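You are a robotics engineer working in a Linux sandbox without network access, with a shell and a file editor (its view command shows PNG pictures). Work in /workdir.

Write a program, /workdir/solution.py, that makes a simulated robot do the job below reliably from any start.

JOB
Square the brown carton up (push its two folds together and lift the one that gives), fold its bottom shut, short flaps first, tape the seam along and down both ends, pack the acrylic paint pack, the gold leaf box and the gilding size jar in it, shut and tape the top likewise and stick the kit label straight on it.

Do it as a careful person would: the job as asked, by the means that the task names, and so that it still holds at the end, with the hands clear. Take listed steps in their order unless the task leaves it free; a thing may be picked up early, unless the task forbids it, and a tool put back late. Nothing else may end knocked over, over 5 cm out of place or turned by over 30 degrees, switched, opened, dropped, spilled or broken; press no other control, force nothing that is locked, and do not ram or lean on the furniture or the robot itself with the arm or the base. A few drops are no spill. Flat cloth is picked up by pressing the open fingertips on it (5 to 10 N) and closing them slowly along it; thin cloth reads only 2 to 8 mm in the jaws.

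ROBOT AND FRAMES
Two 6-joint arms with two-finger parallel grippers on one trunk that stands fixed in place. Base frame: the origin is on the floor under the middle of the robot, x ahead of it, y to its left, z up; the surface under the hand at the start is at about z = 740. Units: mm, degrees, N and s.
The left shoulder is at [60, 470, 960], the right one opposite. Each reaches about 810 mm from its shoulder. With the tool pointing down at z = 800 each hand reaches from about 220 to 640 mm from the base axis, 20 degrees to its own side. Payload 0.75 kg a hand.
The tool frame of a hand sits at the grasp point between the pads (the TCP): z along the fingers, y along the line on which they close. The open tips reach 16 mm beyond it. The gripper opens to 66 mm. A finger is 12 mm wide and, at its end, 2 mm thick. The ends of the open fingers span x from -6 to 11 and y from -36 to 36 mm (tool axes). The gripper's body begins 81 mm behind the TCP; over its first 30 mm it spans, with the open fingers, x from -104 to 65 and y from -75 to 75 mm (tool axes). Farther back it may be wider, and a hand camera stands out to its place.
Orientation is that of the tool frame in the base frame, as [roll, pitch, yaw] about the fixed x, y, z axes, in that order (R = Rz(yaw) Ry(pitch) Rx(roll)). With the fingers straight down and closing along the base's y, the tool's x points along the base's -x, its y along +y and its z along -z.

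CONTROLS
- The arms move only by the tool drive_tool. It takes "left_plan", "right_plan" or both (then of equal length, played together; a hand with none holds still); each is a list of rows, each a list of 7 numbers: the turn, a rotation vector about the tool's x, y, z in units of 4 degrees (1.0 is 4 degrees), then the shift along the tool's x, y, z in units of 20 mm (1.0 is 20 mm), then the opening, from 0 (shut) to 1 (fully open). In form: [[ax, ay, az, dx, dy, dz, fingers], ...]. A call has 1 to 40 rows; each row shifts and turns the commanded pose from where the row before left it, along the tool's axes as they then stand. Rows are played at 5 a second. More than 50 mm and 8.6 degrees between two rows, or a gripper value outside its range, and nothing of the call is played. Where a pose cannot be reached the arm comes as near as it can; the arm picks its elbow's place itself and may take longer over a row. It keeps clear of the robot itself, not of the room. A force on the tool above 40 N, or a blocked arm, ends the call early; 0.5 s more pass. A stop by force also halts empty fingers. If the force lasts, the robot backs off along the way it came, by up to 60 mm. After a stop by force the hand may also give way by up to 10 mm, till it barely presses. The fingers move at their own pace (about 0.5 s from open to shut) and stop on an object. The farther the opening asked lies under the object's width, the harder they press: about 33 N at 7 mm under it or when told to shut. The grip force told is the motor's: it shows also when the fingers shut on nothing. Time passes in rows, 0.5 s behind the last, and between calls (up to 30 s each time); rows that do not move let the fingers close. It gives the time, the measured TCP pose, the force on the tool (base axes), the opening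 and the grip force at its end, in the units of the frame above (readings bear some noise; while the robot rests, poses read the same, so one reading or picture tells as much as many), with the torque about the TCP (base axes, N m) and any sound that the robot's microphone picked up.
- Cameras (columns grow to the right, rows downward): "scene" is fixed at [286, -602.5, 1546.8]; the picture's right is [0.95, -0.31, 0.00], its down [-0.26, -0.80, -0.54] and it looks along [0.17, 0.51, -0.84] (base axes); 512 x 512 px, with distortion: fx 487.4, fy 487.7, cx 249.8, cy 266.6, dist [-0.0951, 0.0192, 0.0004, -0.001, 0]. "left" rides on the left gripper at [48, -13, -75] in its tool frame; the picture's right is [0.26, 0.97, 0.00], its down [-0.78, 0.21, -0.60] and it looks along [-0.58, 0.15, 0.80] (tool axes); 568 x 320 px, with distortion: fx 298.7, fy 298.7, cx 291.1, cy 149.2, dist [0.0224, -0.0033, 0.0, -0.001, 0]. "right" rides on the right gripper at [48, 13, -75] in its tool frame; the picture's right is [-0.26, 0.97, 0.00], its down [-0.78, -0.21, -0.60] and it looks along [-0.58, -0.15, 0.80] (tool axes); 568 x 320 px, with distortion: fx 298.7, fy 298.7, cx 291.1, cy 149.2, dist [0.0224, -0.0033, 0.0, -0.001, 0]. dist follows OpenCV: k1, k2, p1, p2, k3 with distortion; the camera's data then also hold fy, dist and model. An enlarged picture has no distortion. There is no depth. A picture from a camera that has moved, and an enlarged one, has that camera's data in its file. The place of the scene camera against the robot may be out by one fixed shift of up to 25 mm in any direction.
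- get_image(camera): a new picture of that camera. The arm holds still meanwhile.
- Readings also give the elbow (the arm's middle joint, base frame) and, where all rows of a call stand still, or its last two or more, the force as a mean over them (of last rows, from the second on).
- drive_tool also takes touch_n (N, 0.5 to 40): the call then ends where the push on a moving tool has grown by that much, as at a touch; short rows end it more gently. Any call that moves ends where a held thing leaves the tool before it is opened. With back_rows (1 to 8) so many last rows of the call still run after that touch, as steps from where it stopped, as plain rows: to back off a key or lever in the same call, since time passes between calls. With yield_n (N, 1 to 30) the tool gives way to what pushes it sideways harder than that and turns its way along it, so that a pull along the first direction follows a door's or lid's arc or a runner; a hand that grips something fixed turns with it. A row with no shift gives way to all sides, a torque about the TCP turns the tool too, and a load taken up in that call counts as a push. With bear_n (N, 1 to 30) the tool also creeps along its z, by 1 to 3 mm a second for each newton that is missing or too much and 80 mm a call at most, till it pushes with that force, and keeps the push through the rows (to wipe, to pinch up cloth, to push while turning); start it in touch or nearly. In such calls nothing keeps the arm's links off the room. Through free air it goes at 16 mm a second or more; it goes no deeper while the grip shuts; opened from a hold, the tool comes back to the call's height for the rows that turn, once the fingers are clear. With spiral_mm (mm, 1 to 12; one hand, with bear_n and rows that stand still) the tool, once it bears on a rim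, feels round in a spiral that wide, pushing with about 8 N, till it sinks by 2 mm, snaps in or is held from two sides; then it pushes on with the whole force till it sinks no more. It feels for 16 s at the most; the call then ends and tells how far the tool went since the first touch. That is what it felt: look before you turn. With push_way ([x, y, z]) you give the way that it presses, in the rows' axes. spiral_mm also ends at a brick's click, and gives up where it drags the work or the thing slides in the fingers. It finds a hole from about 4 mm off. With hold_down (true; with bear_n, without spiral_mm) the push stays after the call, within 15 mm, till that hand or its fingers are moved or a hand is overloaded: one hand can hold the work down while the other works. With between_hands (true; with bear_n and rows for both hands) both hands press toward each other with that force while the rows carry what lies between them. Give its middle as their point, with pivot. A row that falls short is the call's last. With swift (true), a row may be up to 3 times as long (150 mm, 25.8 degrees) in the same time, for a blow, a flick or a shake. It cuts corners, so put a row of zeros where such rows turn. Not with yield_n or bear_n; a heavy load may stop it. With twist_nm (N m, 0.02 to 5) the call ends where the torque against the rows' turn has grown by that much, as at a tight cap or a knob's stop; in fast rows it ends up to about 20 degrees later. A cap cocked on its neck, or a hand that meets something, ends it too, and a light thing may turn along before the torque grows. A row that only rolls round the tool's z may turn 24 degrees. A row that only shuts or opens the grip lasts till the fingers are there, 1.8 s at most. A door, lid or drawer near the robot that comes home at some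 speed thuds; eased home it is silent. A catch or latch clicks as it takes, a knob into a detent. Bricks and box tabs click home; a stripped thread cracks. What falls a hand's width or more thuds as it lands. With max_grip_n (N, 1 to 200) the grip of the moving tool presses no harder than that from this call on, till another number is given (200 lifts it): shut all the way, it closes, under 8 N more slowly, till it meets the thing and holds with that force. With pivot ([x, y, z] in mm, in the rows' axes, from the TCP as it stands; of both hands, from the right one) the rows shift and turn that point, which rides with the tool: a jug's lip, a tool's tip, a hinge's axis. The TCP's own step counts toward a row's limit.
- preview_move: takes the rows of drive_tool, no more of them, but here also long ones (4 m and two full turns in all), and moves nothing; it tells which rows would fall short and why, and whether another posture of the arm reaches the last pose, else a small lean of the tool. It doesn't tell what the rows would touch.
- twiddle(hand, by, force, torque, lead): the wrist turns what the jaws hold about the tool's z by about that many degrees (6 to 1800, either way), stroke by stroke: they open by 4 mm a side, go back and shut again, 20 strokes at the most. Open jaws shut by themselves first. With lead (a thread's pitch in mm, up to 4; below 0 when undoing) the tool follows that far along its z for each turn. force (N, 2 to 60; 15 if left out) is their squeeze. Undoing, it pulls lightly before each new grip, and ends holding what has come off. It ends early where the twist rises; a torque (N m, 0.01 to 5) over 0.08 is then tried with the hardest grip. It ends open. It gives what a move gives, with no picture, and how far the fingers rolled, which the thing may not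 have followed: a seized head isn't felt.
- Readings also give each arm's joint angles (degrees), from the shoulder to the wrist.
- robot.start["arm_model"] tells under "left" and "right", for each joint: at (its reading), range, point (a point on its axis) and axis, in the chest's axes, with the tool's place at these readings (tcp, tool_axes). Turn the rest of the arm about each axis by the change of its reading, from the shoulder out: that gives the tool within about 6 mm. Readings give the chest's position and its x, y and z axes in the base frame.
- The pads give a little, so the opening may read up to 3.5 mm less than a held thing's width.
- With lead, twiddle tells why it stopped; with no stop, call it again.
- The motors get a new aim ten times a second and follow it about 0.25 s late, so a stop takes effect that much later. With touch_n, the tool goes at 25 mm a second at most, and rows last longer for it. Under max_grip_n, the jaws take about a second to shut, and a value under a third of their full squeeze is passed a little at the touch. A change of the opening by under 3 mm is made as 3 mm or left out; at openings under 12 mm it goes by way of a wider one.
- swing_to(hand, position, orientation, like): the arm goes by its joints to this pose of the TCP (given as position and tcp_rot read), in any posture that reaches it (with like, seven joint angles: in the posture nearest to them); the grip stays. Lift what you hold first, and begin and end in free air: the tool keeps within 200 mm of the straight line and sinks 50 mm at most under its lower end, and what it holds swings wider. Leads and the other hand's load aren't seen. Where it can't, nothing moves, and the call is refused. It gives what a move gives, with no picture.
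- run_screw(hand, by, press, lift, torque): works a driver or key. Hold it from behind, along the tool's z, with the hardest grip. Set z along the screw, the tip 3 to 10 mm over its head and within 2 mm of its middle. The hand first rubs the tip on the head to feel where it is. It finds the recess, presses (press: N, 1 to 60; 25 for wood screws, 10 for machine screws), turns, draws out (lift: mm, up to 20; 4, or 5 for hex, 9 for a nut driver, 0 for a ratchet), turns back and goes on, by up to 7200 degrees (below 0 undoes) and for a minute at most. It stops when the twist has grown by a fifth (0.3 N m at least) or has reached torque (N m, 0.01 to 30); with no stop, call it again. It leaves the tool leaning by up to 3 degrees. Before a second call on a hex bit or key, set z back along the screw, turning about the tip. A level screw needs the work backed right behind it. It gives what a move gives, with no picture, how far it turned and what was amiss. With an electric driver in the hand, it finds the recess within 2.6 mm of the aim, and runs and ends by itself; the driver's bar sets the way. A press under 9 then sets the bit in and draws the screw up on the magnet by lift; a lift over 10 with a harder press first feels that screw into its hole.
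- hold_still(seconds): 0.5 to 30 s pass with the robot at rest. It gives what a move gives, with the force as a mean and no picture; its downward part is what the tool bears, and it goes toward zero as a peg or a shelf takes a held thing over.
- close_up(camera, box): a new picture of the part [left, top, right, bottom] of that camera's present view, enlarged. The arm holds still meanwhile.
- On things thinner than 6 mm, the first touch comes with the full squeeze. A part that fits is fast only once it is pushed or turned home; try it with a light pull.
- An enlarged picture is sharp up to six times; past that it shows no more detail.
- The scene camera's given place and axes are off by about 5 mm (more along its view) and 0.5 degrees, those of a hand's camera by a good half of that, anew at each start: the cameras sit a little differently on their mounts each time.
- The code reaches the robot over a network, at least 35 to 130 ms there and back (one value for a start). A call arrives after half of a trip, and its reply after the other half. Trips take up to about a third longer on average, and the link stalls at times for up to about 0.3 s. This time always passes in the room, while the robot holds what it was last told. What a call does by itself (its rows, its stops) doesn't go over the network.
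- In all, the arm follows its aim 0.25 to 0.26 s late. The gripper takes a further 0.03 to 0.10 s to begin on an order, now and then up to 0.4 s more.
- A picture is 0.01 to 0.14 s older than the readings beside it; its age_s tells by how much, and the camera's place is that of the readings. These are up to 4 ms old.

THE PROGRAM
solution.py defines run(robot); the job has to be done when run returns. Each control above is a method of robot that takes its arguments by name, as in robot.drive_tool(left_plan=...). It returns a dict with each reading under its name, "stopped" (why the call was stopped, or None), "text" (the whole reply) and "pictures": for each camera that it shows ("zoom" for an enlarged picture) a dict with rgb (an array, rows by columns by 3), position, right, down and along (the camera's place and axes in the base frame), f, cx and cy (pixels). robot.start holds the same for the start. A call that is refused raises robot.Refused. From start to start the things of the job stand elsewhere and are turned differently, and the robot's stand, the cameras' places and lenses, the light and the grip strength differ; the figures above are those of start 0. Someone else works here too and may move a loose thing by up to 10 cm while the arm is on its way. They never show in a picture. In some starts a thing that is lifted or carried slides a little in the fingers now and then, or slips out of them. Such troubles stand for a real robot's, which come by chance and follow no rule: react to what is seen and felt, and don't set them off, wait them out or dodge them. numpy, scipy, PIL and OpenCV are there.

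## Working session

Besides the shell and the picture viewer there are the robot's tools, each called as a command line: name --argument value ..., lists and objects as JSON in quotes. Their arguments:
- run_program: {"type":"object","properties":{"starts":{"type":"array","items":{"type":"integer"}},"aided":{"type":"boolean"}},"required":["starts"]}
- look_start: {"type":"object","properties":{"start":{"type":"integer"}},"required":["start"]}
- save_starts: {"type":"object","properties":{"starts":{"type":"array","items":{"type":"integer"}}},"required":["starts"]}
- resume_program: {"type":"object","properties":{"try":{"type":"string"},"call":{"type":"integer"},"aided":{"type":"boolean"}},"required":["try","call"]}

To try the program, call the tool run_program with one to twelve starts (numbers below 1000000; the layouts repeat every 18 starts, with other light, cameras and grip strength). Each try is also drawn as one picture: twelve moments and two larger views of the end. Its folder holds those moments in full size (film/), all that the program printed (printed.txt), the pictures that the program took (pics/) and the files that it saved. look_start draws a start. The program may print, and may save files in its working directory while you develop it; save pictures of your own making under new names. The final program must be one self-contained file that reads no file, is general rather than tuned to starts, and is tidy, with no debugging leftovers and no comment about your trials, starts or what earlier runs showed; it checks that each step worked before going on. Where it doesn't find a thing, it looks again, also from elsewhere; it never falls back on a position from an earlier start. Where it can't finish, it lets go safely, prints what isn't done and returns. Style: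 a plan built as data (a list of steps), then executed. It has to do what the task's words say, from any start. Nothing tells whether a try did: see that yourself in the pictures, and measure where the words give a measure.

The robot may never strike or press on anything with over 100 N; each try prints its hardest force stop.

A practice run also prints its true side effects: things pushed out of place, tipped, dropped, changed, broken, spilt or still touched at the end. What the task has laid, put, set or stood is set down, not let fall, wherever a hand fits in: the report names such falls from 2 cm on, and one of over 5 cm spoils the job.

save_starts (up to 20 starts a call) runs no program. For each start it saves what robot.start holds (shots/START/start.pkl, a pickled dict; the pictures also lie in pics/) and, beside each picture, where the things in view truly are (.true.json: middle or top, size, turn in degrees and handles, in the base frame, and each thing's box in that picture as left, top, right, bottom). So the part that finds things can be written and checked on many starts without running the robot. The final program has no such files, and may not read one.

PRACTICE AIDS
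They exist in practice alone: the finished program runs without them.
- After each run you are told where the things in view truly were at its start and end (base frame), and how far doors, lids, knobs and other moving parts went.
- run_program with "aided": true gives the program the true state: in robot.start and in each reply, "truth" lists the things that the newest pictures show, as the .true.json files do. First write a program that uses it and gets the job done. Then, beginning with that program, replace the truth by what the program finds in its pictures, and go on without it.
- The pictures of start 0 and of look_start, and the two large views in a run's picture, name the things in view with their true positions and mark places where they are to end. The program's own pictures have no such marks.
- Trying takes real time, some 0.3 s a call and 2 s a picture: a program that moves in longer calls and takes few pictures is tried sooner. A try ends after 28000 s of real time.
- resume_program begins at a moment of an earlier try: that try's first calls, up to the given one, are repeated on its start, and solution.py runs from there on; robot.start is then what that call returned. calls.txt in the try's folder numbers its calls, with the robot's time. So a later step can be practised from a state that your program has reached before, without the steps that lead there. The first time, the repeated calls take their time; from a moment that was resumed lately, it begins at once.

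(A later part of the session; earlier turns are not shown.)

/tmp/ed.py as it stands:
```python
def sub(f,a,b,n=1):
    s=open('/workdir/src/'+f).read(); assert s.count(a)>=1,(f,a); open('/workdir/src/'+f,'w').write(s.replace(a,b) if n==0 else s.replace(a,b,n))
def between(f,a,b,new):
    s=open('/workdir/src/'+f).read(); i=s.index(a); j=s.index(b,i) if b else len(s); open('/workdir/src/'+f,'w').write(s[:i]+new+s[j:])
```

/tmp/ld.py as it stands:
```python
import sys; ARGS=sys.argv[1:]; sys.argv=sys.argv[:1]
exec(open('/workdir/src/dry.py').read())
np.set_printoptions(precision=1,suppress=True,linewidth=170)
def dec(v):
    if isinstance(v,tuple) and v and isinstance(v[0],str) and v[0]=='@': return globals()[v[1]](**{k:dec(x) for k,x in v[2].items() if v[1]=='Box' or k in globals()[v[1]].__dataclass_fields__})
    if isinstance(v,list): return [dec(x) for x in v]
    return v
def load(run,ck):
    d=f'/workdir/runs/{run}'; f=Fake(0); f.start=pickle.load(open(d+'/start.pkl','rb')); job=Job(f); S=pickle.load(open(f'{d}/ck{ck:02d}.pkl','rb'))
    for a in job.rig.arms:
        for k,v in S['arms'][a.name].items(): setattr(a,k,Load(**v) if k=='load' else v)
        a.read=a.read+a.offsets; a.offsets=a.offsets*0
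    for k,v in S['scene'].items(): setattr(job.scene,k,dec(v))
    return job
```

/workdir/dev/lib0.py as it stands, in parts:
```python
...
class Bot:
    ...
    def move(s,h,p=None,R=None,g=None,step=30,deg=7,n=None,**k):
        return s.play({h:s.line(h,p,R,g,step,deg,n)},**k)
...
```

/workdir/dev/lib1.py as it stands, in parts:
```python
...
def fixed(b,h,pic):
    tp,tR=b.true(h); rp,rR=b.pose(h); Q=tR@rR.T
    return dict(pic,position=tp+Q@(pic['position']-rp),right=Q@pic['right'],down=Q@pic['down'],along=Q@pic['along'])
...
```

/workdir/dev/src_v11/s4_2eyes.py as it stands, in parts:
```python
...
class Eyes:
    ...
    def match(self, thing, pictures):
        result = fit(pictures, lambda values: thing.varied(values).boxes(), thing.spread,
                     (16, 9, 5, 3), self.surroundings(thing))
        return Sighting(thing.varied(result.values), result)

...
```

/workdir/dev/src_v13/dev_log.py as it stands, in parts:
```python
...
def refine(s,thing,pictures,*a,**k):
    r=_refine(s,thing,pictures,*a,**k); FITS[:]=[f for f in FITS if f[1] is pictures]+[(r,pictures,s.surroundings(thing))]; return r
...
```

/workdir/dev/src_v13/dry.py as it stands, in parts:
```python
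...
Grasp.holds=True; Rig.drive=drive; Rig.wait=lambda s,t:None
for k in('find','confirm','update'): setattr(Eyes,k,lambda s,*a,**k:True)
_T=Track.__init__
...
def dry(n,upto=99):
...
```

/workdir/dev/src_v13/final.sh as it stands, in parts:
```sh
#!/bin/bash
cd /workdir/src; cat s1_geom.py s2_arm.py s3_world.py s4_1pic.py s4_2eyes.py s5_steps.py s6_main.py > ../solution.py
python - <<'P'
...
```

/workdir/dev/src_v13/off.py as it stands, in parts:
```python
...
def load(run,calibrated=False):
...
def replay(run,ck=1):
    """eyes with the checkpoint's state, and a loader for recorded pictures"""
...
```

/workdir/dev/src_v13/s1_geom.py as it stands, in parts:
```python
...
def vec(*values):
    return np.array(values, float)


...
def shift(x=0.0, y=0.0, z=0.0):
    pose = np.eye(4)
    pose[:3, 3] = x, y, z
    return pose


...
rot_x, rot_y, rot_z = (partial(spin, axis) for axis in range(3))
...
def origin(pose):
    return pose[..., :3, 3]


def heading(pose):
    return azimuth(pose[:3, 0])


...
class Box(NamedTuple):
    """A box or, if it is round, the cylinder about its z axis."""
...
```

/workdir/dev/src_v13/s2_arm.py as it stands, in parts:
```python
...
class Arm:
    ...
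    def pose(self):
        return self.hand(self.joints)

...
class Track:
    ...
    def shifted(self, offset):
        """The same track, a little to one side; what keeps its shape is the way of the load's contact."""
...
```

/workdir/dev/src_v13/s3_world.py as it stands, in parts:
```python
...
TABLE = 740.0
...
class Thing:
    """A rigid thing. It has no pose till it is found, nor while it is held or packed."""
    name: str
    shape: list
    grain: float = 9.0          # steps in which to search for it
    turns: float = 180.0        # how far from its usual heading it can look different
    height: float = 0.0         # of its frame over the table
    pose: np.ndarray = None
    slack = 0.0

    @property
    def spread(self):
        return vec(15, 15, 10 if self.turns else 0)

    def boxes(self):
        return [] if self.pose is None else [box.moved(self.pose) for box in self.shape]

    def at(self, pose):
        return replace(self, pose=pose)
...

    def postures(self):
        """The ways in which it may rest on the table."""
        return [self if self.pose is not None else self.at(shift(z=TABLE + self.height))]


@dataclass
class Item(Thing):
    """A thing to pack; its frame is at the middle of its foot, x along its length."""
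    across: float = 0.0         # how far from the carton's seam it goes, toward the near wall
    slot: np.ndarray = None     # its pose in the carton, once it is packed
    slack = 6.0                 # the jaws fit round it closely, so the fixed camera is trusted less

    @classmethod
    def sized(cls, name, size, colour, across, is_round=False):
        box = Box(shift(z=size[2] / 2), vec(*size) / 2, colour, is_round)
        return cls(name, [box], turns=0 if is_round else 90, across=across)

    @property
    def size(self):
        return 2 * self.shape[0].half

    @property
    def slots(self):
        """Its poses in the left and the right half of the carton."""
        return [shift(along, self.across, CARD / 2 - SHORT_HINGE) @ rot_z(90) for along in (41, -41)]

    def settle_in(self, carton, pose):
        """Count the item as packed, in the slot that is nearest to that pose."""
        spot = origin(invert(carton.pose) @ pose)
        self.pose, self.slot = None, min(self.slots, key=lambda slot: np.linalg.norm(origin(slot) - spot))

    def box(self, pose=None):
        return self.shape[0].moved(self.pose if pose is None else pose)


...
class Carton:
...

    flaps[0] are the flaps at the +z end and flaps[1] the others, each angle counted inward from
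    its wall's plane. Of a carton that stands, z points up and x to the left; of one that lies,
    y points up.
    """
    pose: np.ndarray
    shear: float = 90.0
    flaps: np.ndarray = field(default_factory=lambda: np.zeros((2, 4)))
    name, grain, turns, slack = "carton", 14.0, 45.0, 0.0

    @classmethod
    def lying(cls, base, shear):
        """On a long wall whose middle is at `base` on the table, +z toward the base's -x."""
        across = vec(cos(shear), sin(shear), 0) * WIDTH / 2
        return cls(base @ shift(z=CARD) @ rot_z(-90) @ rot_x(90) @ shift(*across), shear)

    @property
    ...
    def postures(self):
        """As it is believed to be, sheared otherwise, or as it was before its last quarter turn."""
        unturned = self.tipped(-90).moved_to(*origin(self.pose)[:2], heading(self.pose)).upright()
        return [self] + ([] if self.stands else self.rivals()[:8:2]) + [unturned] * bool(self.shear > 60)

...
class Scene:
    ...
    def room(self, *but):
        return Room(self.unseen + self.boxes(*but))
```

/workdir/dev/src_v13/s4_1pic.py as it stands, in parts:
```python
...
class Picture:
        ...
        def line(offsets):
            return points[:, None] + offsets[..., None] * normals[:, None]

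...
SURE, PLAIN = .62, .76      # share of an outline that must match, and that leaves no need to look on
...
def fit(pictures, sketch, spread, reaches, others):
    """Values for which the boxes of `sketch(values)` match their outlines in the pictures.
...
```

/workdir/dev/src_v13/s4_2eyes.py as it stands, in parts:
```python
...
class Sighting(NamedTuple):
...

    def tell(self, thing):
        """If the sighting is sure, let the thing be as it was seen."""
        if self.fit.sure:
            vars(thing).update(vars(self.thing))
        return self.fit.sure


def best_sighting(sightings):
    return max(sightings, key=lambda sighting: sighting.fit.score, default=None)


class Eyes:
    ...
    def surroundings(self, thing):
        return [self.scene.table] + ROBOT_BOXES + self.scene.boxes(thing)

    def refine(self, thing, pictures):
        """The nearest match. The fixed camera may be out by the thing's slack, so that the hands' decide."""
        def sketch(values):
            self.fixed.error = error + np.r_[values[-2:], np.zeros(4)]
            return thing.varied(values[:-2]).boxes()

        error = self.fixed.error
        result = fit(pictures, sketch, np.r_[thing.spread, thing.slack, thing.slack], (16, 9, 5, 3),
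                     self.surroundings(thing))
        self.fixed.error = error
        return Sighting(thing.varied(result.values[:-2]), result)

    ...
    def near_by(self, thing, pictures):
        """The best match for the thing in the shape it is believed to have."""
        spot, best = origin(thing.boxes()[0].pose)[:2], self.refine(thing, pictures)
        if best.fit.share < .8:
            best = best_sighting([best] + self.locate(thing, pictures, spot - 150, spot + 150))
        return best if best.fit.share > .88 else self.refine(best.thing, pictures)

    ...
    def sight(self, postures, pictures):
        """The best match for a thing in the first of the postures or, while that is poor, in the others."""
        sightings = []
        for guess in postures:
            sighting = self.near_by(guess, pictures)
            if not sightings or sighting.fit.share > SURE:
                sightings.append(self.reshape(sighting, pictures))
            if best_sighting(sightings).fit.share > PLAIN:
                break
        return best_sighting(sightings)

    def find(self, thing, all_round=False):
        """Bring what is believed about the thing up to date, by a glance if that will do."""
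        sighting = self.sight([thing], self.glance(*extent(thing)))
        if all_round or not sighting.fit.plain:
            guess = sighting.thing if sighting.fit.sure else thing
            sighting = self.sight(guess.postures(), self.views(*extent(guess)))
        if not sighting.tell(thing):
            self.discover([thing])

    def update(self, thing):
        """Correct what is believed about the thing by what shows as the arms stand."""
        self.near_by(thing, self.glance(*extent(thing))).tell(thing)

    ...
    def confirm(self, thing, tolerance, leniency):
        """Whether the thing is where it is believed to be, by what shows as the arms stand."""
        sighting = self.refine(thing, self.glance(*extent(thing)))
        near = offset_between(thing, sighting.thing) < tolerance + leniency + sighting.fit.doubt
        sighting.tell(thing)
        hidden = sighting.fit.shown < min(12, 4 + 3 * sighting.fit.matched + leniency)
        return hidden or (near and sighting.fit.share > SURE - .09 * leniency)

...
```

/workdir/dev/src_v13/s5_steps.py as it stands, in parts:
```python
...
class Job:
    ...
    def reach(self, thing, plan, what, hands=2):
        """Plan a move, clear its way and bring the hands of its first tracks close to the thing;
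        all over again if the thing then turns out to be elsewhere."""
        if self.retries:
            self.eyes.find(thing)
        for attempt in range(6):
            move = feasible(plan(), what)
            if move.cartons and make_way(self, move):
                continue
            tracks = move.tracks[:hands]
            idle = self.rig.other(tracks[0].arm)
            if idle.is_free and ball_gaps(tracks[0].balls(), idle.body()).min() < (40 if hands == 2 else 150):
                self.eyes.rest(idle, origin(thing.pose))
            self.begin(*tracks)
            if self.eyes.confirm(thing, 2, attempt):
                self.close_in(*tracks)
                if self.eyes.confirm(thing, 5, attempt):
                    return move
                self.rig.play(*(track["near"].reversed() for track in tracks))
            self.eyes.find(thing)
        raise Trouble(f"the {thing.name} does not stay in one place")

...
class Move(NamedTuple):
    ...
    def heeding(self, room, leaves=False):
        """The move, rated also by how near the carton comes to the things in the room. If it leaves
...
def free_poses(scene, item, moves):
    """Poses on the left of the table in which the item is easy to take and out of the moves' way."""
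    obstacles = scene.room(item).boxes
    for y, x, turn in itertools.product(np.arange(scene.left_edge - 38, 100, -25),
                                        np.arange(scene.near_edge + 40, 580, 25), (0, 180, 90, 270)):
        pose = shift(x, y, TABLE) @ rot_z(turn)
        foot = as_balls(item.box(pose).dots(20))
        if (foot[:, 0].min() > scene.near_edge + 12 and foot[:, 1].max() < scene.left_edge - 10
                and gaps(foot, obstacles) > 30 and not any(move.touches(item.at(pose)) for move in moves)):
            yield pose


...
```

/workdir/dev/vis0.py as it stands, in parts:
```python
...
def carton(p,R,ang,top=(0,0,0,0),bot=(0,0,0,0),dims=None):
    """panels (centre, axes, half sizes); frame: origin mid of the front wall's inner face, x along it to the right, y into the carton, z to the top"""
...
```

```bash
cd /workdir; grep -h "confirm.*\(gold leaf\)" runs/113_start*/log.txt | sed 's/  */ /g' | cut -c1-130 | head -50; grep -h "edges" runs/113_start*/log.txt | awk '{printf "%s/%s ",$2,$3}'
```

```text
 71 confirm True [54/65 d1.4 n1 p2] gold leaf box [352.7 -17. ] 113 err [-1.2 0.7] 0.7
 75 confirm True [60/74 d1.5 n1 p2] gold leaf box [354.4 -17.9] 113 err [ 0.4 -0.2] 0.9
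 513 confirm True [7/8 d4.8 n1 p2] gold leaf box [336.7 360.1] 1 err [-1.5 3.6] -0.4
 518 confirm True [9/9 d2.7 n1 p2] gold leaf box [336.7 360.1] 1 err [-1.5 3.6] -0.4
 135 confirm True [38/41 d1.4 n1 p3] gold leaf box [449. 49.5] -18 err [0.4 0.3] 0.2
 143 confirm True [34/37 d1.6 n1 p3] gold leaf box [449.1 49.8] -18 err [0.6 0.7] 1.0
 540 confirm True [24/28 d7.5 n1 p2] gold leaf box [341.3 362.7] 0 err [-1.5 0.1] 0.1
 545 confirm True [24/30 d5.6 n1 p2] gold leaf box [341.3 362.7] 0 err [-1.5 0.1] 0.1
 329 confirm True [52/65 d1.4 n1 p2] gold leaf box [290.3 86.4] -107 err [0.7 0.5] -0.7
 333 confirm True [47/60 d1.6 n1 p2] gold leaf box [292.2 86.5] -106 err [2.5 0.5] 0.2
 506 confirm True [4/4 d15.0 n1 p2] gold leaf box [290. 464.5] 1 err [2.1 1.5] -0.2
 510 confirm True [7/7 d15.0 n1 p2] gold leaf box [290. 464.5] 1 err [2.1 1.5] -0.2
 67 confirm False [22/23 d1.4 n1 p2] gold leaf box [315.1 107.5] 82 err [ 2. -1.7] -0.5
 76 confirm True [57/67 d1.4 n1 p2] gold leaf box [315.1 107.6] 81 err [ 2. -1.5] -0.8
 80 confirm True [39/51 d1.5 n1 p2] gold leaf box [315.2 107.5] 81 err [ 2.1 -1.6] -0.7
 516 confirm True [27/29 d5.6 n1 p2] gold leaf box [283.6 411.3] -0 err [2.4 3.1] -0.2
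 519 confirm True [26/33 d5.6 n1 p2] gold leaf box [283.6 411.3] -0 err [2.4 3.1] -0.2
 65 confirm False [20/22 d1.4 n1 p2] gold leaf box [319.9 91.9] -0 err [-1.7 -0.7] 0.2
 76 confirm True [60/64 d1.4 n1 p2] gold leaf box [320.5 91.2] -1 err [-1. -1.4] -0.1
 80 confirm True [50/57 d1.7 n1 p2] gold leaf box [321.4 92.1] -0 err [-0.2 -0.6] 0.3
 569 confirm True [26/29 d5.5 n1 p2] gold leaf box [289.9 458.9] 1 err [-0.9 2. ] 0.0
 572 confirm True [27/31 d5.5 n1 p2] gold leaf box [289.9 458.9] 1 err [-0.9 2. ] 0.0
 350 confirm True [58/64 d1.5 n1 p2] gold leaf box [346.4 185. ] 25 err [ 2.6 -2.1] 0.5
 357 confirm True [53/56 d1.8 n1 p2] gold leaf box [345.7 186.2] 25 err [ 1.9 -0.9] 0.4
 481 confirm True [31/31 d3.2 n1 p2] gold leaf box [334.1 516.4] -0 err [4.5 3.5] -0.1
 488 confirm True [34/34 d2.1 n1 p2] gold leaf box [332.7 513. ] 0 err [3.1 0. ] 0.5
 590 confirm True [7/8 d4.3 n1 p2] gold leaf box [556.2 271.2] -24 err [0.8 1.2] 0.0
 597 confirm True [18/18 d2.0 n1 p2] gold leaf box [552.7 269.8] -23 err [-2.7 -0.2] 0.9
 66 confirm True [54/63 d1.6 n1 p3] gold leaf box [329.4 -69.1] -51 err [-0.8 0.6] 0.3
 74 confirm True [47/51 d1.5 n1 p3] gold leaf box [330.2 -69. ] -51 err [0. 0.7] 0.1
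 783 confirm True [31/34 d5.7 n1 p2] gold leaf box [296. 308.2] 179 err [-2.8 1.6] -0.6
 787 confirm True [18/23 d5.7 n1 p2] gold leaf box [296. 308.2] 179 err [-2.8 1.6] -0.6
 73 confirm True [63/63 d1.4 n1 p2] gold leaf box [295.9 40.7] 50 err [ 1. -1.3] -0.4
 80 confirm True [53/57 d1.5 n1 p2] gold leaf box [295.3 41.2] 50 err [ 0.4 -0.8] -0.2
 499 confirm True [4/4 d15.0 n1 p2] gold leaf box [286.2 415.5] -0 err [3.4 4.6] -0.7
 503 confirm True [7/7 d15.0 n1 p2] gold leaf box [286.2 415.5] -0 err [3.4 4.6] -0.7
 67 confirm True [61/61 d1.5 n1 p2] gold leaf box [320.9 30.6] -77 err [1.3 0.2] -2.1
 74 confirm True [52/58 d1.5 n1 p2] gold leaf box [321.6 30.4] -75 err [1.9 0. ] -0.6
 559 confirm True [5/5 d15.0 n1 p2] gold leaf box [330.5 318.5] 2 err [ 3.8 -1. ] 0.6
 563 confirm True [10/10 d2.5 n1 p2] gold leaf box [330.5 318.5] 2 err [ 3.8 -1. ] 0.6
 75 confirm True [49/53 d1.5 n1 p2] gold leaf box [341.9 61.7] -30 err [-4.1 -0.1] 0.6
 80 confirm True [36/48 d1.6 n1 p2] gold leaf box [342.3 62.5] -30 err [-3.7 0.8] 0.5
 535 confirm True [19/24 d5.6 n1 p2] gold leaf box [342. 359.4] 1 err [-4.8 0.7] 0.1
 538 confirm True [15/19 d5.7 n1 p2] gold leaf box [342. 359.4] 1 err [-4.8 0.7] 0.1
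 466 confirm True [24/27 d1.5 n1 p2] gold leaf box [497.3 295.7] 47 err [ 0.2 -0.6] 0.6
 470 confirm True [27/30 d1.8 n1 p2] gold leaf box [495.8 295.7] 47 err [-1.2 -0.7] 0.6
265.0/395.0 275.0/400.0 220.0/500.0 220.0/445.0 225.0/495.0 270.0/550.0 275.0/495.0 225.0/345.0 220.0/450.0 270.0/355.0 275.0/395.0 270.0/495.0 
```

```bash
cd /workdir; cat > /tmp/m1.py <<'E'
import json,numpy as np,cv2
np.set_printoptions(precision=1,suppress=True)
d0='/workdir/runs/114_start2025/pics/'
def cam(n):
    d=json.load(open(d0+n+'.json')); T=np.eye(4); T[:3,:3]=np.array([d['right'],d['down'],d['along']]).T; T[:3,3]=d['position']; return d,T
M=np.eye(4); M[:3,:3]=np.array([[.26,.97,0],[-.78,.21,-.6],[-.58,.15,.8]]).T; M[:3,3]=[48,-13,-75]
out=[]
for n in ('116_left','118_left','141_left','552_left','556_left'):
    d,T=cam(n); tool=T@np.linalg.inv(M); im=cv2.imread(d0+n+'.png')
    xs,ys=np.meshgrid(np.arange(250,450,.5),np.arange(300,460,.5),indexing='ij'); P=np.stack([xs,ys,xs*0+772],-1)[::-1,::-1]
    L=(P-T[:3,3])@T[:3,:3]; uv=(L[...,:2]/L[...,2:]*d['f']+[d['cx'],d['cy']]).astype(np.float32)
    o=cv2.remap(im,uv,None,cv2.INTER_LINEAR)
    def px(p): return (int((460-p[1])*2),int((450-p[0])*2))
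    for y in range(300,460,20): cv2.putText(o,str(y),(px((0,y))[0]-12,395),0,.35,(0,255,255)); cv2.line(o,(px((0,y))[0],375),(px((0,y))[0],385),(0,255,255))
    if n[0]=='5':
        for s in(33,-33): cv2.circle(o,px((tool@[0,s,16,1])[:3]),4,(0,0,255),-1)
    print(n,'tip',(tool@[0,0,16,1])[:3],'z',tool[:3,2].round(2).tolist(),'y',tool[:3,1].round(2).tolist()); out.append(o)
cv2.imwrite('/workdir/v/a.jpg',np.hstack(out))
E
python /tmp/m1.py
```

```text
116_left tip [319.4 358.2 851.5] z [0.02, 0.05, -1.0] y [0.02, 1.0, 0.04]
118_left tip [296.5 305.6 894. ] z [-0.13, -0.2, -0.97] y [-0.69, 0.71, -0.05]
141_left tip [355.4 312.2 881.7] z [-0.01, 0.03, -1.0] y [-0.25, 0.97, 0.03]
552_left tip [332.5 365.3 848.3] z [0.26, 0.18, -0.95] y [0.01, 0.98, 0.18]
556_left tip [333.5 363.3 801. ] z [0.26, 0.16, -0.95] y [0.03, 0.98, 0.17]
```

View /workdir/v/a.jpg

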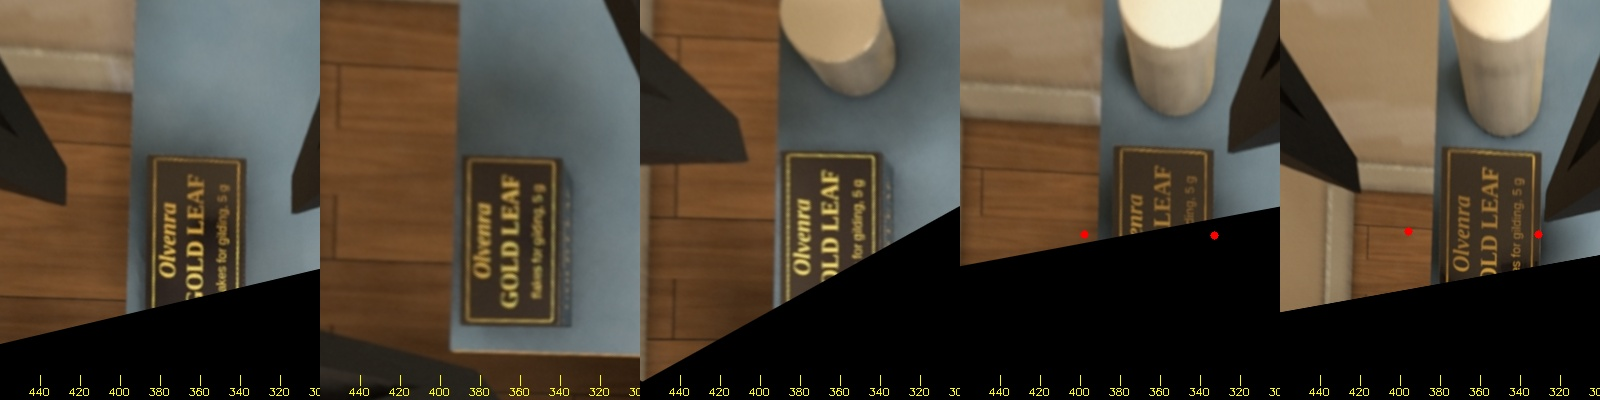

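```bash
cd /workdir; cat src/off.py; cat /tmp/t4.py | head -40; grep -n "confirm" src/dev_log.py | head; python - <<'E'
import pickle,glob
f=sorted(glob.glob('/workdir/runs/113_start1017/p0*.pkl'))[150]; d=pickle.load(open(f,'rb')); print(f,{k:type(v) for k,v in d.items()})
E
```

```text
"""offline vision helpers"""
import sys,glob,copy
for f in ['s1_geom.py','s2_arm.py','s3_world.py']+sorted(glob.glob('/workdir/src/s4_*.py'))+['dev_common.py']: exec(compile(open(f if f[0]=='/' else '/workdir/src/'+f).read(),f,'exec'))
class Fake:
    class Refused(Exception): pass
    def __init__(s,start): s.start=start
def load(run,calibrated=False):
    D=pickle.load(open(glob.glob(f'/workdir/runs/{run}*/rec.pkl')[0],'rb')); rig=Rig(Fake(D['start'])); E=Eyes(rig,Scene())
    cams={'scene':E.fixed,**{a.name:c for a,c in E.hands.items()}}; P=[]
    def setcal(v):
        rows=v[12:].reshape(5,6).copy(); E.fixed.error=rows[0]
        for i,(a,c) in enumerate(E.hands.items()): a.offsets,c.error=rows[1+i],rows[3+i]
    for r in D['rec']:
        if r['tag'] not in('start','first','cal'): setcal(D['values'])
        c=cams[r['cam']]
        if c.arm: c.arm.read=r['read']
        p=Picture(c,r['shot'],r['body']); p.tag=r['tag']; p.shot=r['shot']; P.append(p)
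    if not calibrated: setcal(D['values']*0)
    E.setcal=setcal
    return E,P,D
def sheet(ims,cols,name='a'):
    w=max(i.shape[1] for i in ims); rows=[]
    for i in range(0,len(ims),cols):
        r=ims[i:i+cols]; c=np.zeros((max(x.shape[0] for x in r),w*cols,3),np.uint8)
        for j,x in enumerate(r): c[:x.shape[0],j*w:j*w+x.shape[1]]=x
        rows.append(c)
    cv2.imwrite(f'/workdir/v/{name}.jpg',np.vstack(rows),[1,90])
def free_camera(p,boxes):
    """the picture's own camera correction against the boxes"""
    keep=p.camera.error.copy()
    def sk(v): p.camera.error=keep+v; return boxes
    r=fit([p],sk,vec(30,30,30,5,5,5),(25,14,8,5,3,3),ROBOT_BOXES); sk(r.values); pose=p.pose; p.camera.error=keep
    return pose,r
def dec(v):
    if isinstance(v,tuple) and v and isinstance(v[0],str) and v[0]=='@': return globals()[v[1]](**{k:dec(x) for k,x in v[2].items() if v[1]=='Box' or k in globals()[v[1]].__dataclass_fields__})
    if isinstance(v,list): return [dec(x) for x in v]
    return v
def replay(run,ck=1):
    """eyes with the checkpoint's state, and a loader for recorded pictures"""
    d=f'/workdir/runs/{run}'; rig=Rig(Fake(pickle.load(open(d+'/start.pkl','rb')))); E=Eyes(rig,Scene()); S=pickle.load(open(f'{d}/ck{ck:02d}.pkl','rb'))
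    for a in rig.arms: a.offsets=S['arms'][a.name]['offsets']
    for k,v in S['scene'].items(): setattr(E.scene,k,dec(v))
    cams={'scene':E.fixed,**{a.name:c for a,c in E.hands.items()}}
    for c,v in zip(cams.values(),S['cams']): c.error,c.mount,c.table_tone=v
    def pics(lo,hi):
        out=[]
        for f in sorted(glob.glob(d+'/p[0-9]*.pkl')):
            n=int(f[-8:-4])
            if lo<=n<=hi:
                r=pickle.load(open(f,'rb')); c=cams[r['cam']]
                if c.arm: c.arm.read=r['read']
                p=Picture(c,r['shot'],r['body']); p.shot=r['shot']; p.n=n; out.append(p)
        return out
    return E,pics,S
exec(open('/workdir/src/off.py').read())
import re
for run in sys.argv[1:]:
  E,pics,S=replay(run,1); cks={}
  lines=open(f'/workdir/runs/{run}/log.txt').read().split('\n'); step=1; seen=set(); cnt=0
  for l in lines:
    m=re.match(r'== (\d+)',l)
    if m: step=int(m[1])
    m=re.match(r'\s+(\d+) (confirm|find) (\w+) \[(\S+) d(\S+) n\d+ p(\d)\] (acrylic paint pack|gold leaf box|gilding size jar) \[\s*(\S+)\s+(\S+?)\s*\] (\S+) ?(.*)',l)
    if m and step>0:
        n=int(m[1]); name=m[7]
        if sum(1 for k in seen if k[0]==name and k[1]==step)>2: continue
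        seen.add((name,step,n))
        if step not in cks: cks[step]=replay(run,step)
        E,pics,S=cks[step]
        it=[i for i in E.scene.items if i.name==name][0]
        it.pose=shift(float(m[8]),float(m[9]),TABLE)@rot_z(float(m[10]))
        P=pics(n+1,n+3); P=P[:1]+[p for k,p in enumerate(P[1:],1) if p.camera.arm and p.n==P[0].n+k]
        s=E.refine(it,P)
        print(run[-4:],n,m[2][:4],name[:7],''.join(p.camera.name[0] for p in P),m[4],m[5],'->',s.fit.matched,s.fit.shown,round(s.fit.doubt,1),(origin(s.thing.pose)-origin(it.pose))[:2],s.fit.values[-2:],'off',round(offset_between(it,s.thing),1))
118:spy('find'); spy('confirm'); spy('update')
/workdir/runs/113_start1017/p0394.pkl {'cam': <class 'str'>, 'shot': <class 'dict'>, 'body': <class 'numpy.ndarray'>, 'read': <class 'NoneType'>}
```

```bash
cd /workdir; export OMP_NUM_THREADS=1 OPENBLAS_NUM_THREADS=1; cat > /tmp/t5.py <<'E'
exec(open('/workdir/src/off.py').read())
import re
for run in sys.argv[1:]:
  cks={}; lines=open(f'/workdir/runs/{run}/log.txt').read().split('\n'); step=1
  for l in lines:
    m=re.match(r'== (\d+)',l)
    if m: step=int(m[1])
    m=re.match(r'\s+(\d+) (confirm) (\w+) \[(\S+) d(\S+) n\d+ p(\d)\] (acrylic paint pack|gold leaf box|gilding size jar) \[\s*(\S+)\s+(\S+?)\s*\] (\S+) err \[\s*(\S+)\s+(\S+?)\s*\]',l)
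    if m and step>0 and float(m[5])>2.2:
        n=int(m[1]); name=m[7]
        if step not in cks: cks[step]=replay(run,step)
        E,pics,S=cks[step]
        it=[i for i in E.scene.items if i.name==name][0]
        it.pose=shift(float(m[8]),float(m[9]),TABLE)@rot_z(float(m[10])); err=vec(float(m[11]),float(m[12]),0)
        P=pics(n+1,n+3); P=P[:1]+[p for k,p in enumerate(P[1:],1) if p.camera.arm and p.n==P[0].n+k]
        s=E.refine(it,P); e2=err+origin(s.thing.pose)-origin(it.pose); R=it.pose[:3,:3]
        print(run[-4:],n,name[:7],m[4],m[5],'->',s.fit.matched,s.fit.shown,'edge',round(E.scene.left_edge-float(m[9])),'belief',(err@R)[:2].round(1),'fit',(e2@R)[:2].round(1))
E
python /tmp/t5.py $(cd runs; ls -d 113_start*) 2>&1 | cut -c1-120
```

```text
1017 485 acrylic 17/18 2.3 -> 17 18 edge 165 belief [-1.   2.1] fit [-2.   1.2]
1017 513 gold le 7/8 4.8 -> 7 8 edge 35 belief [-1.4  3.6] fit [-3.7  2.2]
1017 518 gold le 9/9 2.7 -> 9 9 edge 35 belief [-1.4  3.6] fit [-3.8  1.6]
1020 510 acrylic 34/34 2.3 -> 34 34 edge 36 belief [-2.1  0.9] fit [-4.   0.9]
1020 517 acrylic 37/38 3.3 -> 37 38 edge 36 belief [-2.1  0.9] fit [-4.   1.2]
1020 540 gold le 24/28 7.5 -> 24 28 edge 37 belief [-1.5  0.1] fit [ 2.3 -3.6]
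1020 545 gold le 24/30 5.6 -> 24 30 edge 37 belief [-1.5  0.1] fit [ 2.5 -0.5]
1020 568 gilding 29/30 5.1 -> 29 30 edge 37 belief [-3.3 -0.2] fit [-0.1 -1.5]
1025 506 gold le 4/4 15.0 -> 4 4 edge 36 belief [2.1 1.5] fit [ 2.1 -0.5]
1025 510 gold le 7/7 15.0 -> 7 7 edge 36 belief [2.1 1.5] fit [ 2.1 -0.3]
1025 527 gilding 7/7 2.8 -> 7 7 edge 36 belief [ 2.  -0.2] fit [ 1.9 -1.2]
1080 516 gold le 27/29 5.6 -> 25 27 edge 34 belief [2.4 3.1] fit [0.7 0.8]
1080 519 gold le 26/33 5.6 -> 26 33 edge 34 belief [2.4 3.1] fit [0.6 0.5]
1080 539 gilding 23/24 3.3 -> 23 24 edge 38 belief [ 1.6 -1.1] fit [2.  0.7]
1082 395 gilding 0/77 15.0 -> 0 77 edge 182 belief [-35.7  54.2] fit [-35.7  54.2]
1082 569 gold le 26/29 5.5 -> 26 29 edge 36 belief [-0.9  2. ] fit [-0.2  1.3]
1082 572 gold le 27/31 5.5 -> 27 31 edge 36 belief [-0.9  2. ] fit [-0.2  1.8]
1082 592 gilding 26/27 3.2 -> 26 27 edge 38 belief [0.2 1. ] fit [-0.6  1.1]
1085 481 gold le 31/31 3.2 -> 30 30 edge 34 belief [4.5 3.5] fit [3.5 0.1]
1085 514 gilding 12/13 4.6 -> 12 13 edge 247 belief [ 2.1 -0.7] fit [ 2.1 -0.5]
1085 521 gilding 16/16 3.1 -> 16 16 edge 247 belief [ 2.1 -0.7] fit [ 1.2 -0.2]
1086 472 gilding 28/31 2.3 -> 28 31 edge 328 belief [ 0.1 -1.1] fit [ 1.4 -0.6]
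1086 562 acrylic 21/23 2.7 -> 21 23 edge 174 belief [ 1.  -0.7] fit [-0.7 -1.3]
1086 590 gold le 7/8 4.3 -> 7 8 edge 224 belief [0.2 1.4] fit [-0.9 -1.5]
1086 617 gilding 7/7 2.8 -> 7 7 edge 34 belief [ 1.  -0.9] fit [0.1 0.2]
1091 783 gold le 31/34 5.7 -> 31 34 edge 37 belief [ 2.8 -1.6] fit [1.7 0. ]
1091 787 gold le 18/23 5.7 -> 18 23 edge 37 belief [ 2.8 -1.6] fit [ 1.1 -0.6]
1091 805 gilding 23/24 4.9 -> 23 24 edge 240 belief [-1.8  1.5] fit [-2.   2.6]
1091 809 gilding 18/29 2.6 -> 18 29 edge 240 belief [-1.8  1.5] fit [-0.5  2.3]
1091 819 gilding 20/29 3.4 -> 20 29 edge 240 belief [-1.7  1.5] fit [-2.   3.5]
1091 823 gilding 19/25 3.2 -> 19 25 edge 240 belief [-1.7  1.5] fit [-1.1  2.1]
1093 472 acrylic 14/15 2.9 -> 14 15 edge 38 belief [2.7 1.2] fit [1.8 1.2]
1093 499 gold le 4/4 15.0 -> 4 5 edge 34 belief [3.4 4.6] fit [3.4 1.4]
1093 503 gold le 7/7 15.0 -> 7 7 edge 34 belief [3.4 4.6] fit [3.4 1.6]
1094 525 acrylic 9/9 3.8 -> 9 9 edge 40 belief [ 4.2 -1.4] fit [ 2.9 -2.5]
1094 532 acrylic 12/12 2.4 -> 12 12 edge 40 belief [ 4.2 -1.4] fit [ 3.5 -2.7]
1094 559 gold le 5/5 15.0 -> 5 5 edge 36 belief [ 3.8 -1.1] fit [ 2.8 -1.1]
1094 563 gold le 10/10 2.5 -> 10 10 edge 36 belief [ 3.8 -1.1] fit [ 2.9 -2.3]
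1094 589 gilding 9/13 10.2 -> 9 13 edge 112 belief [ 2.6 -3.3] fit [ 3.  -1.5]
1095 505 acrylic 33/35 2.3 -> 33 35 edge 38 belief [-4.9  1.6] fit [-6.4  2.4]
1095 512 acrylic 31/37 5.8 -> 31 37 edge 38 belief [-4.9  1.6] fit [-0.4  3.1]
1095 535 gold le 19/24 5.6 -> 19 24 edge 36 belief [-4.8  0.8] fit [-1.1  0.9]
1095 538 gold le 15/19 5.7 -> 14 19 edge 36 belief [-4.8  0.8] fit [-1.2  0.7]
1095 564 gilding 29/30 3.8 -> 29 30 edge 39 belief [-4.   0.7] fit [-1.3 -0.4]
1096 442 acrylic 16/16 2.3 -> 16 16 edge 208 belief [ 0.5 -0.7] fit [ 0.9 -0.3]
1096 491 gilding 5/7 4.4 -> 5 7 edge 317 belief [ 0.2 -0.5] fit [ 0.7 -0.7]
```

```bash
cd /workdir; export OMP_NUM_THREADS=1 OPENBLAS_NUM_THREADS=1; grep -n "^class Box" -B1 -A12 src/s1_geom.py; grep -n "^class Load" -B1 -A8 src/s2_arm.py
cat > /tmp/e2.py <<'E'
exec(open('/tmp/ed.py').read())
sub('s3_world.py','''    def settle_in(self, carton, pose):''','''    def postures(self):
        """One with flat sides may also have tipped over a long edge."""
        box, (resting,) = self.shape[0], super().postures()
        half = box.half[[0, 2, 1]]
        return [resting] + [replace(resting, shape=[Box(shift(z=half[2]), half, box.colour)])] * (not box.is_round)

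    def settle_in(self, carton, pose):''')
E
python /tmp/e2.py
cat > /tmp/t6.py <<'E'
exec(open('/workdir/src/off.py').read())
import re
for run in sys.argv[1:]:
  cks={}; lines=open(f'/workdir/runs/{run}/log.txt').read().split('\n'); step=1
  for l in lines:
    m=re.match(r'== (\d+)',l)
    if m: step=int(m[1])
    m=re.match(r'\s+(\d+) (find) (\w+) \[(\S+) d(\S+) n(\d+) p(\d)\] (acrylic paint pack|gold leaf box) \[\s*(\S+)\s+(\S+?)\s*\] (\S+) err',l)
    if m and step>0:
        n=int(m[1]); name=m[8]
        if step not in cks: cks[step]=replay(run,step)
        E,pics,S=cks[step]
        it=[i for i in E.scene.items if i.name==name][0]
        it.pose=shift(float(m[9]),float(m[10]),TABLE)@rot_z(float(m[11]))
        P=pics(n+1,n+9); k=[i for i,p in enumerate(P) if not p.camera.arm]
        P=P[k[1]-1:k[1]+1] if len(k)>1 else P
        if len(P)<2 or not P[0].camera.arm: continue
        ss=[E.near_by(p,P) for p in it.postures()]
        print(run[-4:],n,name[:7],m[4],[(s.fit.matched,s.fit.shown,round(s.fit.share,2)) for s in ss])
E
python /tmp/t6.py $(cd runs; ls -d 113_start*) 2>&1 | cut -c1-120
```

```text
134-
135:class Box(NamedTuple):
136-    """A box or, if it is round, the cylinder about its z axis."""
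137-    pose: np.ndarray
138-    half: np.ndarray
139-    colour: str = ""
140-    is_round: bool = False
141-
142-    def moved(self, motion):
143-        return self._replace(pose=motion @ self.pose)
144-
145-    def distance(self, points):
146-        local = np.abs((points - origin(self.pose)) @ self.pose[:3, :3])
147-        if self.is_round:
28-@dataclass
29:class Load:
30-    """What a hand holds, in the hand's frame."""
31-    balls: np.ndarray = field(default_factory=lambda: np.zeros((0, 4)))
32-    weight: float = 0.0
33-    centre: np.ndarray = field(default_factory=NOWHERE.copy)
34-    contact: np.ndarray = field(default_factory=NOWHERE.copy)    # where pushes act
35-
36-
37-class Arm:
1017 89 gold le 26/26 [(26, 26, 0.93), (15, 17, 0.81)]
1020 155 gold le 49/49 [(49, 49, 0.96), (43, 64, 0.66)]
1020 396 acrylic 75/75 [(75, 75, 0.97), (35, 78, 0.45)]
1020 418 acrylic 54/54 [(54, 54, 0.97), (43, 57, 0.74)]
1025 347 gold le 20/27 [(19, 27, 0.68), (16, 27, 0.58)]
1080 69 gold le 75/87 [(75, 87, 0.85), (38, 79, 0.48)]
1080 91 gold le 50/52 [(50, 52, 0.93), (45, 56, 0.78)]
1080 406 acrylic 29/29 [(29, 29, 0.94), (16, 21, 0.72)]
1082 67 gold le 79/84 [(38, 42, 0.87), (31, 34, 0.87)]
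1082 94 gold le 48/48 [(48, 48, 0.96), (43, 63, 0.67)]
1082 384 acrylic 54/54 [(54, 54, 0.97), (49, 70, 0.69)]
1085 367 gold le 51/51 [(51, 51, 0.96), (45, 55, 0.8)]
1091 89 gold le 59/60 [(59, 60, 0.95), (13, 15, 0.79)]
1091 136 acrylic 57/57 [(57, 57, 0.97), (44, 75, 0.58)]
1093 94 gold le 26/26 [(26, 26, 0.93), (22, 31, 0.69)]
1093 395 acrylic 29/29 [(29, 29, 0.94), (16, 21, 0.72)]
1094 86 gold le 46/47 [(46, 47, 0.94), (40, 61, 0.65)]
1094 115 acrylic 54/54 [(54, 54, 0.97), (45, 69, 0.64)]
1095 91 gold le 46/48 [(46, 48, 0.92), (43, 63, 0.67)]
1095 393 acrylic 96/96 [(96, 96, 0.98), (31, 78, 0.4)]
1095 417 acrylic 54/55 [(54, 55, 0.95), (46, 71, 0.64)]
```

```bash
cd /workdir; export OMP_NUM_THREADS=1 OPENBLAS_NUM_THREADS=1
cat > /tmp/e3.py <<'E'
exec(open('/tmp/ed.py').read())
between('s3_world.py','''    def postures(self):
        """One with flat''','    def settle_in','''    def postures(self):
        """Once it has been seen, one with flat sides may also have tipped over a long edge."""
        box = self.shape[0]
        if self.pose is None or box.is_round:
            return super().postures()
        half = box.half[[0, 2, 1]]
        return [self, replace(self, shape=[Box(shift(z=half[2]), half, box.colour)])]

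''')
sub('s3_world.py','''    slack = 0.0

''','''    close_fit = False           # whether the jaws only just go round it

''')
sub('s3_world.py','''    slack = 6.0                 # the jaws fit round it closely, so the fixed camera is trusted less
''','''    close_fit = True
''')
sub('s3_world.py','name, grain, turns, slack = "carton", 14.0, 45.0, 0.0','name, grain, turns, close_fit = "carton", 14.0, 45.0, False')
f='s4_2eyes.py'
sub(f,'''"""The nearest match. The fixed camera may be out by the thing's slack, so that the hands' decide."""''',
'''"""The nearest match. For a close fit, the fixed camera gets some slack, so that the hands' decide."""''')
sub(f,'''        error = self.fixed.error
        result = fit(pictures, sketch, np.r_[thing.spread, thing.slack, thing.slack], (16, 9, 5, 3),
                     self.surroundings(thing))
''','''        error, slack = self.fixed.error, vec(6, 6) * thing.close_fit
        result = fit(pictures, sketch, np.r_[thing.spread, slack], (16, 9, 5, 3), self.surroundings(thing))
''')
sub(f,"            if best_sighting(sightings).fit.share > PLAIN:","            if best_sighting(sightings).fit.share > (.9 if guess.close_fit else PLAIN):")
sub(f,'''        """Whether the thing is where it is believed to be, by what shows as the arms stand."""
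''','''        """Whether the thing is where it is believed to be, by what shows as the arms stand. For a close
        fit, even a single edge is worth heeding."""
''')
sub(f,'''        sighting.tell(thing)
        hidden =''','''        sighting.tell(thing, roughly=thing.close_fit)
        hidden =''')
sub(f,'''    def tell(self, thing):
        """If the sighting is sure, let the thing be as it was seen."""
        if self.fit.sure:
            vars(thing).update(vars(self.thing))
        return self.fit.sure
''','''    def tell(self, thing, roughly=False):
        """If the sighting is good enough, let the thing be as it was seen."""
        good = self.fit.sure or (roughly and self.fit.share > SURE and self.fit.matched > 4)
        if good:
            vars(thing).update(vars(self.thing))
        return good
''')
f='s5_steps.py'
sub(f,'''        all over again if the thing then turns out to be elsewhere."""''','''        all over again if the thing then turns out to be elsewhere. One hand alone also follows a small shift."""''')
sub(f,'''            tracks = move.tracks[:hands]
''','''            tracks, planned_for = move.tracks[:hands], origin(thing.pose)
''')
sub(f,'''                if self.eyes.confirm(thing, 5, attempt):
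                    return move
''','''                if self.eyes.confirm(thing, 5, attempt):
                    first = tracks[0].shifted(origin(thing.pose) - planned_for) if hands == 1 else tracks[0]
                    return move._replace(tracks=(first, *move.tracks[1:]))
''')
sub(f,'''    """Poses on the left of the table in which the item is easy to take and out of the moves' way."""
    obstacles = scene.room(item).boxes
    for y, x, turn in itertools.product(np.arange(scene.left_edge - 38, 100, -25),
                                        np.arange(scene.near_edge + 40, 580, 25), (0, 180, 90, 270)):
''','''    """Poses on the left of the table in which the item is easy to take and out of the moves' way;
    first those with table all round it, against which it shows best."""
    obstacles = scene.room(item).boxes
    ys = sorted(np.arange(scene.left_edge - 38, 100, -25), key=lambda y: abs(scene.left_edge - 80 - y))
    for y, x, turn in itertools.product(ys, np.arange(scene.near_edge + 50, 590, 25), (0, 180, 90, 270)):
''')
sub(f,"foot[:, 0].min() > scene.near_edge + 12","foot[:, 0].min() > scene.near_edge + 18")
E
python /tmp/e3.py; grep -n "slack" src/*.py; sed -i "s/^for k in('find','confirm','update')/for k in('find','confirm','update')/" src/dry.py
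(T=1500 /tmp/dall.sh > /tmp/dall.out 2>&1 &) ; sleep 570; cat /tmp/d1.txt /tmp/d2.txt | sed "s/'ARMS tape[^']*',* *//g; s/'draw it ove[^']*',* *//; s/sim.*finishr)//" | cut -c1-330
```

```text
src/s4_2eyes.py:141:        """The nearest match. For a close fit, the fixed camera gets some slack, so that the hands' decide."""
src/s4_2eyes.py:146:        error, slack = self.fixed.error, vec(6, 6) * thing.close_fit
src/s4_2eyes.py:147:        result = fit(pictures, sketch, np.r_[thing.spread, slack], (16, 9, 5, 3), self.surroundings(thing))
0 ok 49s  [(375, -130, -90)] ['lay the fla/square: 5 lim 5', 'ASIDE@lay the f', 'ASIDE@lay the f', 'stand it to/turn t: 5 l:table@move', 'ASIDE@stand it ', 'ASIDE@stand it ', 'ASIDE@stand it ', ]
1 ok 74s  [(415, -150, -90)] ['lay it on i/turn t: 5 lim 5', 'ASIDE@lay it on', 'ASIDE@lay it on', ]
2 ok 71s  [(335, -110, -90)] ['lay the fla/square: 2 lim 2', 'ASIDE@lay the f', 'push its fo/open t: 2 lim 2', 'lay it on i/turn t: 5 l:table@move lim 5', 'ASIDE@lay it on', 'ASIDE@lay it on', ]
3 ok 74s  [(375, -130, -90)] ['lay the fla/square: 5 lim 5', 'ASIDE@lay the f', 'ASIDE@lay the f', 'square the /square: 5 lim 5', ]
4 ok 43s  [(375, -130, -90)] ['lay the fla/square: 5 l:table@move lim 5', 'ASIDE@lay the f', 'ASIDE@lay the f', ]
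5 ok 63s  [(365, -130, -90)] ['ASIDE@stand it ', ]
6 ok 23s  [(390, -130, -90)] []
7 ok 46s  [(382, -40, -90)] ['lay the fla/square: 5 lim 5', 'ASIDE@lay the f', 'LOADFLIP stick the label on']
8 ok 29s  [(375, -120, -90)] ['lay the fla/square: 5 lim 5', 'ASIDE@lay the f', 'ASIDE@stand it ', ]
9 ok 55s  [(390, -130, -90)] ['lay the fla/square: 5 l:table@take lim 5', 'ASIDE@lay the f', 'ASIDE@lay the f', 'lay the fla/square: 5 l:q2=62@take', 'LOADFLIP stick the label on']
10 ok 47s  [(408, -120, -90)] ['lay the fla/square: 5 lim 5', 'ASIDE@lay the f', 'push its fo/open t: 5 lim 5', ]
11 ok 49s  [(355, -130, -90)] ['lay the fla/fetch : 5 lim 5', 'ASIDE@lay the f', 'lay the fla/square: 5 lim 5', 'ASIDE@lay the f', ]
12 ok 97s  [(390, -180, -90)] ['lay the fla/square: 5 lim 5', 'ASIDE@lay the f', 'stand it to/turn t: 5 lim 5', 'ASIDE@stand it ', 'ASIDE@stand it ', 'stand it to/set th: 1 l:box[581  40 777]ball37@in', ]
13 ok 77s  [(375, -150, -90)] ['lay the fla/square: 5 lim 5', 'ASIDE@lay the f', 'square the /square: 5 lim 5', 'ASIDE@stand it ', ]
14 ok 82s  [(382, -130, -90)] ['lay the fla/square: 5 l:table@move lim 5', 'ASIDE@lay the f', 'ASIDE@lay the f', 'lay the fla/set th: 4 l:q2=63@in', ]
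15 ok 97s  [(392, -180, -90)] ['lay the fla/square: 5 lim 5', 'ASIDE@lay the f', 'ASIDE@lay the f', 'ASIDE@stand it ', ]
16 ok 50s  [(392, -130, -90)] []
```

```bash
cd /workdir; export OMP_NUM_THREADS=1 OPENBLAS_NUM_THREADS=1; tail -1 /tmp/d2.txt | cut -c1-200; cat > /tmp/g3.py <<'E'
exec(open('/tmp/ld.py').read())
_s2=set_aside
def set_aside(job,items,moves):
    before={i.name:origin(i.pose).copy() for i in items}; _s2(job,items,moves)
    for i in items:
        if np.abs(origin(i.pose)-before[i.name]).max()>1: print('   ',STEP[0][:12],i.name[:7],before[i.name][:2].round(),'->',origin(i.pose)[:2].round(),round(heading(i.pose)),'edges',job.scene.near_edge,job.scene.left_edge)
LOG_=print
for n in map(int,ARGS[0].split(',')):
    job=dry(n,16); print('   carton',origin(job.scene.carton.pose))
E
(python -u /tmp/g3.py 0,14,9 > /tmp/d1.txt 2>&1 & python -u /tmp/g3.py 11,12,15 > /tmp/d2.txt 2>&1; wait); cat /tmp/d1.txt /tmp/d2.txt | cut -c1-110
```

```text
16 ok 50s sim 769s arms -15 (tape the top/finishr) [(392, -130, -90)] ['ARMS tape the bot/finishr -15', 'draw it ove/shut a: 5 lim 5', 'ARMS tape the top/finishr -15']
    lay the flat gold le [314. 110.] -> [300. 357.] 0 edges 225 445
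    lay the flat gilding [406.  82.] -> [400. 357.] 0 edges 225 445
    stand it top acrylic [326. 235.] -> [500. 357.] 90 edges 225 445
    stand it top gilding [400. 357.] -> [400. 382.] 0 edges 225 445
0 ok 66s sim 611s arms -15 (tape the bottom/finishr) [(375, -130, -90)] ['lay the fla/square: 5 lim 5', 'ASIDE
   carton [335.  -20.  792.2]
    lay the flat gold le [324.  27.] -> [337. 282.] 90 edges 287 370
    lay the flat acrylic [460. -21.] -> [437. 282.] 90 edges 287 370
14 ok 141s sim 557s arms -15 (tape the bottom/finishr) [(382, -130, -90)] ['lay the fla/square: 5 l:table@move
   carton [342.  -20.  792.2]
    lay the flat gold le [355. -13.] -> [345. 332.] 90 edges 295 420
    lay the flat gilding [448.   4.] -> [445. 332.] 0 edges 295 420
9 ok 69s sim 550s arms -15 (tape the bottom/finishr) [(390, -130, -90)] ['lay the fla/square: 5 l:table@take l
   carton [350.  -20.  792.2]
    lay the flat gold le [324. -68.] -> [305. 282.] 0 edges 230 370
    lay the flat acrylic [376. 101.] -> [405. 282.] 90 edges 230 370
11 ok 58s sim 559s arms -15 (tape the bottom/finishr) [(355, -130, -90)] ['lay the fla/fetch : 5 lim 5', 'ASID
   carton [335.  -20.  792.2]
    lay the flat gold le [447.  45.] -> [345. 292.] 90 edges 295 380
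    stand it top gilding [299. 116.] -> [445. 292.] 0 edges 295 380
    stand it top acrylic [579. 152.] -> [545. 292.] 90 edges 295 380
12 ok 135s sim 593s arms -15 (tape the bottom/finishr) [(390, -180, -90)] ['lay the fla/square: 5 lim 5', 'ASI
   carton [350.  -20.  792.2]
    lay the flat gold le [341.  61.] -> [327. 312.] 90 edges 277 400
    lay the flat gilding [450.  48.] -> [427. 312.] 0 edges 277 400
    stand it top acrylic [411. 192.] -> [527. 312.] 90 edges 277 400
15 ok 117s sim 597s arms -15 (tape the bottom/finishr) [(392, -180, -90)] ['lay the fla/square: 5 lim 5', 'ASI
   carton [335.  -20.  792.2]

```

```bash
cd /workdir; W=130 /tmp/st.sh 113_start1020 '13' | head -30; grep -n "confirm.*acrylic" runs/113_start1020/log.txt | sed 's/  */ /g' | cut -c1-120; grep -h " in  *l " runs/11[23]_start*/log.txt | wc -l;  grep -n "def _play\|SHOW\|'in'" src/dev_log.py | head
```

```text
== 13 pack the acrylic paint pack (call 508, t 1025)
 522 lift l [584 363 831] e[1 -0.8 -2.9] r0.2 F[-1 0 -7] w51.1
 526 down l [313 20 768] e[-0.6 0.3 2.2] r0.3 F[1 -1 2] w51.1
 528 find None [222/235 d0.8 n1 p3] up [335.9 -18.7 792.2] az 94.0 tilt 0 sh 94 fl [-33 -35 -33 -34] [90 90 90 90]
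 535 item_shows True (2 calls)
127: 377 confirm True [37/38 d1.5 n1 p3] acrylic paint pack [577.6 156.5] 15 err [-2.3 -0.4] 0.1
128: 385 confirm True [38/38 d1.8 n1 p3] acrylic paint pack [577.2 156. ] 16 err [-2.8 -0.9] 0.2
139: 404 confirm True [39/39 d1.5 n1 p2] acrylic paint pack [576.3 157.2] 15 err [-3.7 0.3] 0.1
140: 407 confirm True [37/37 d1.8 n1 p2] acrylic paint pack [577. 156.3] 15 err [-2.9 -0.5] 0.1
175: 510 confirm True [34/34 d2.3 n1 p2] acrylic paint pack [563.7 363.7] 1 err [-2.1 0.9] 0.4
176: 517 confirm True [37/38 d3.3 n1 p2] acrylic paint pack [563.7 363.7] 1 err [-2.1 0.9] 0.4
0
33:        if legs[0].name not in CFG.get('mute',['near','leave','in','shut','open','above','up']): log(f"  {NCALL[0]:4d} {legs[0].name:8s}",' | '.join(status(l.arm) for l in legs))
```

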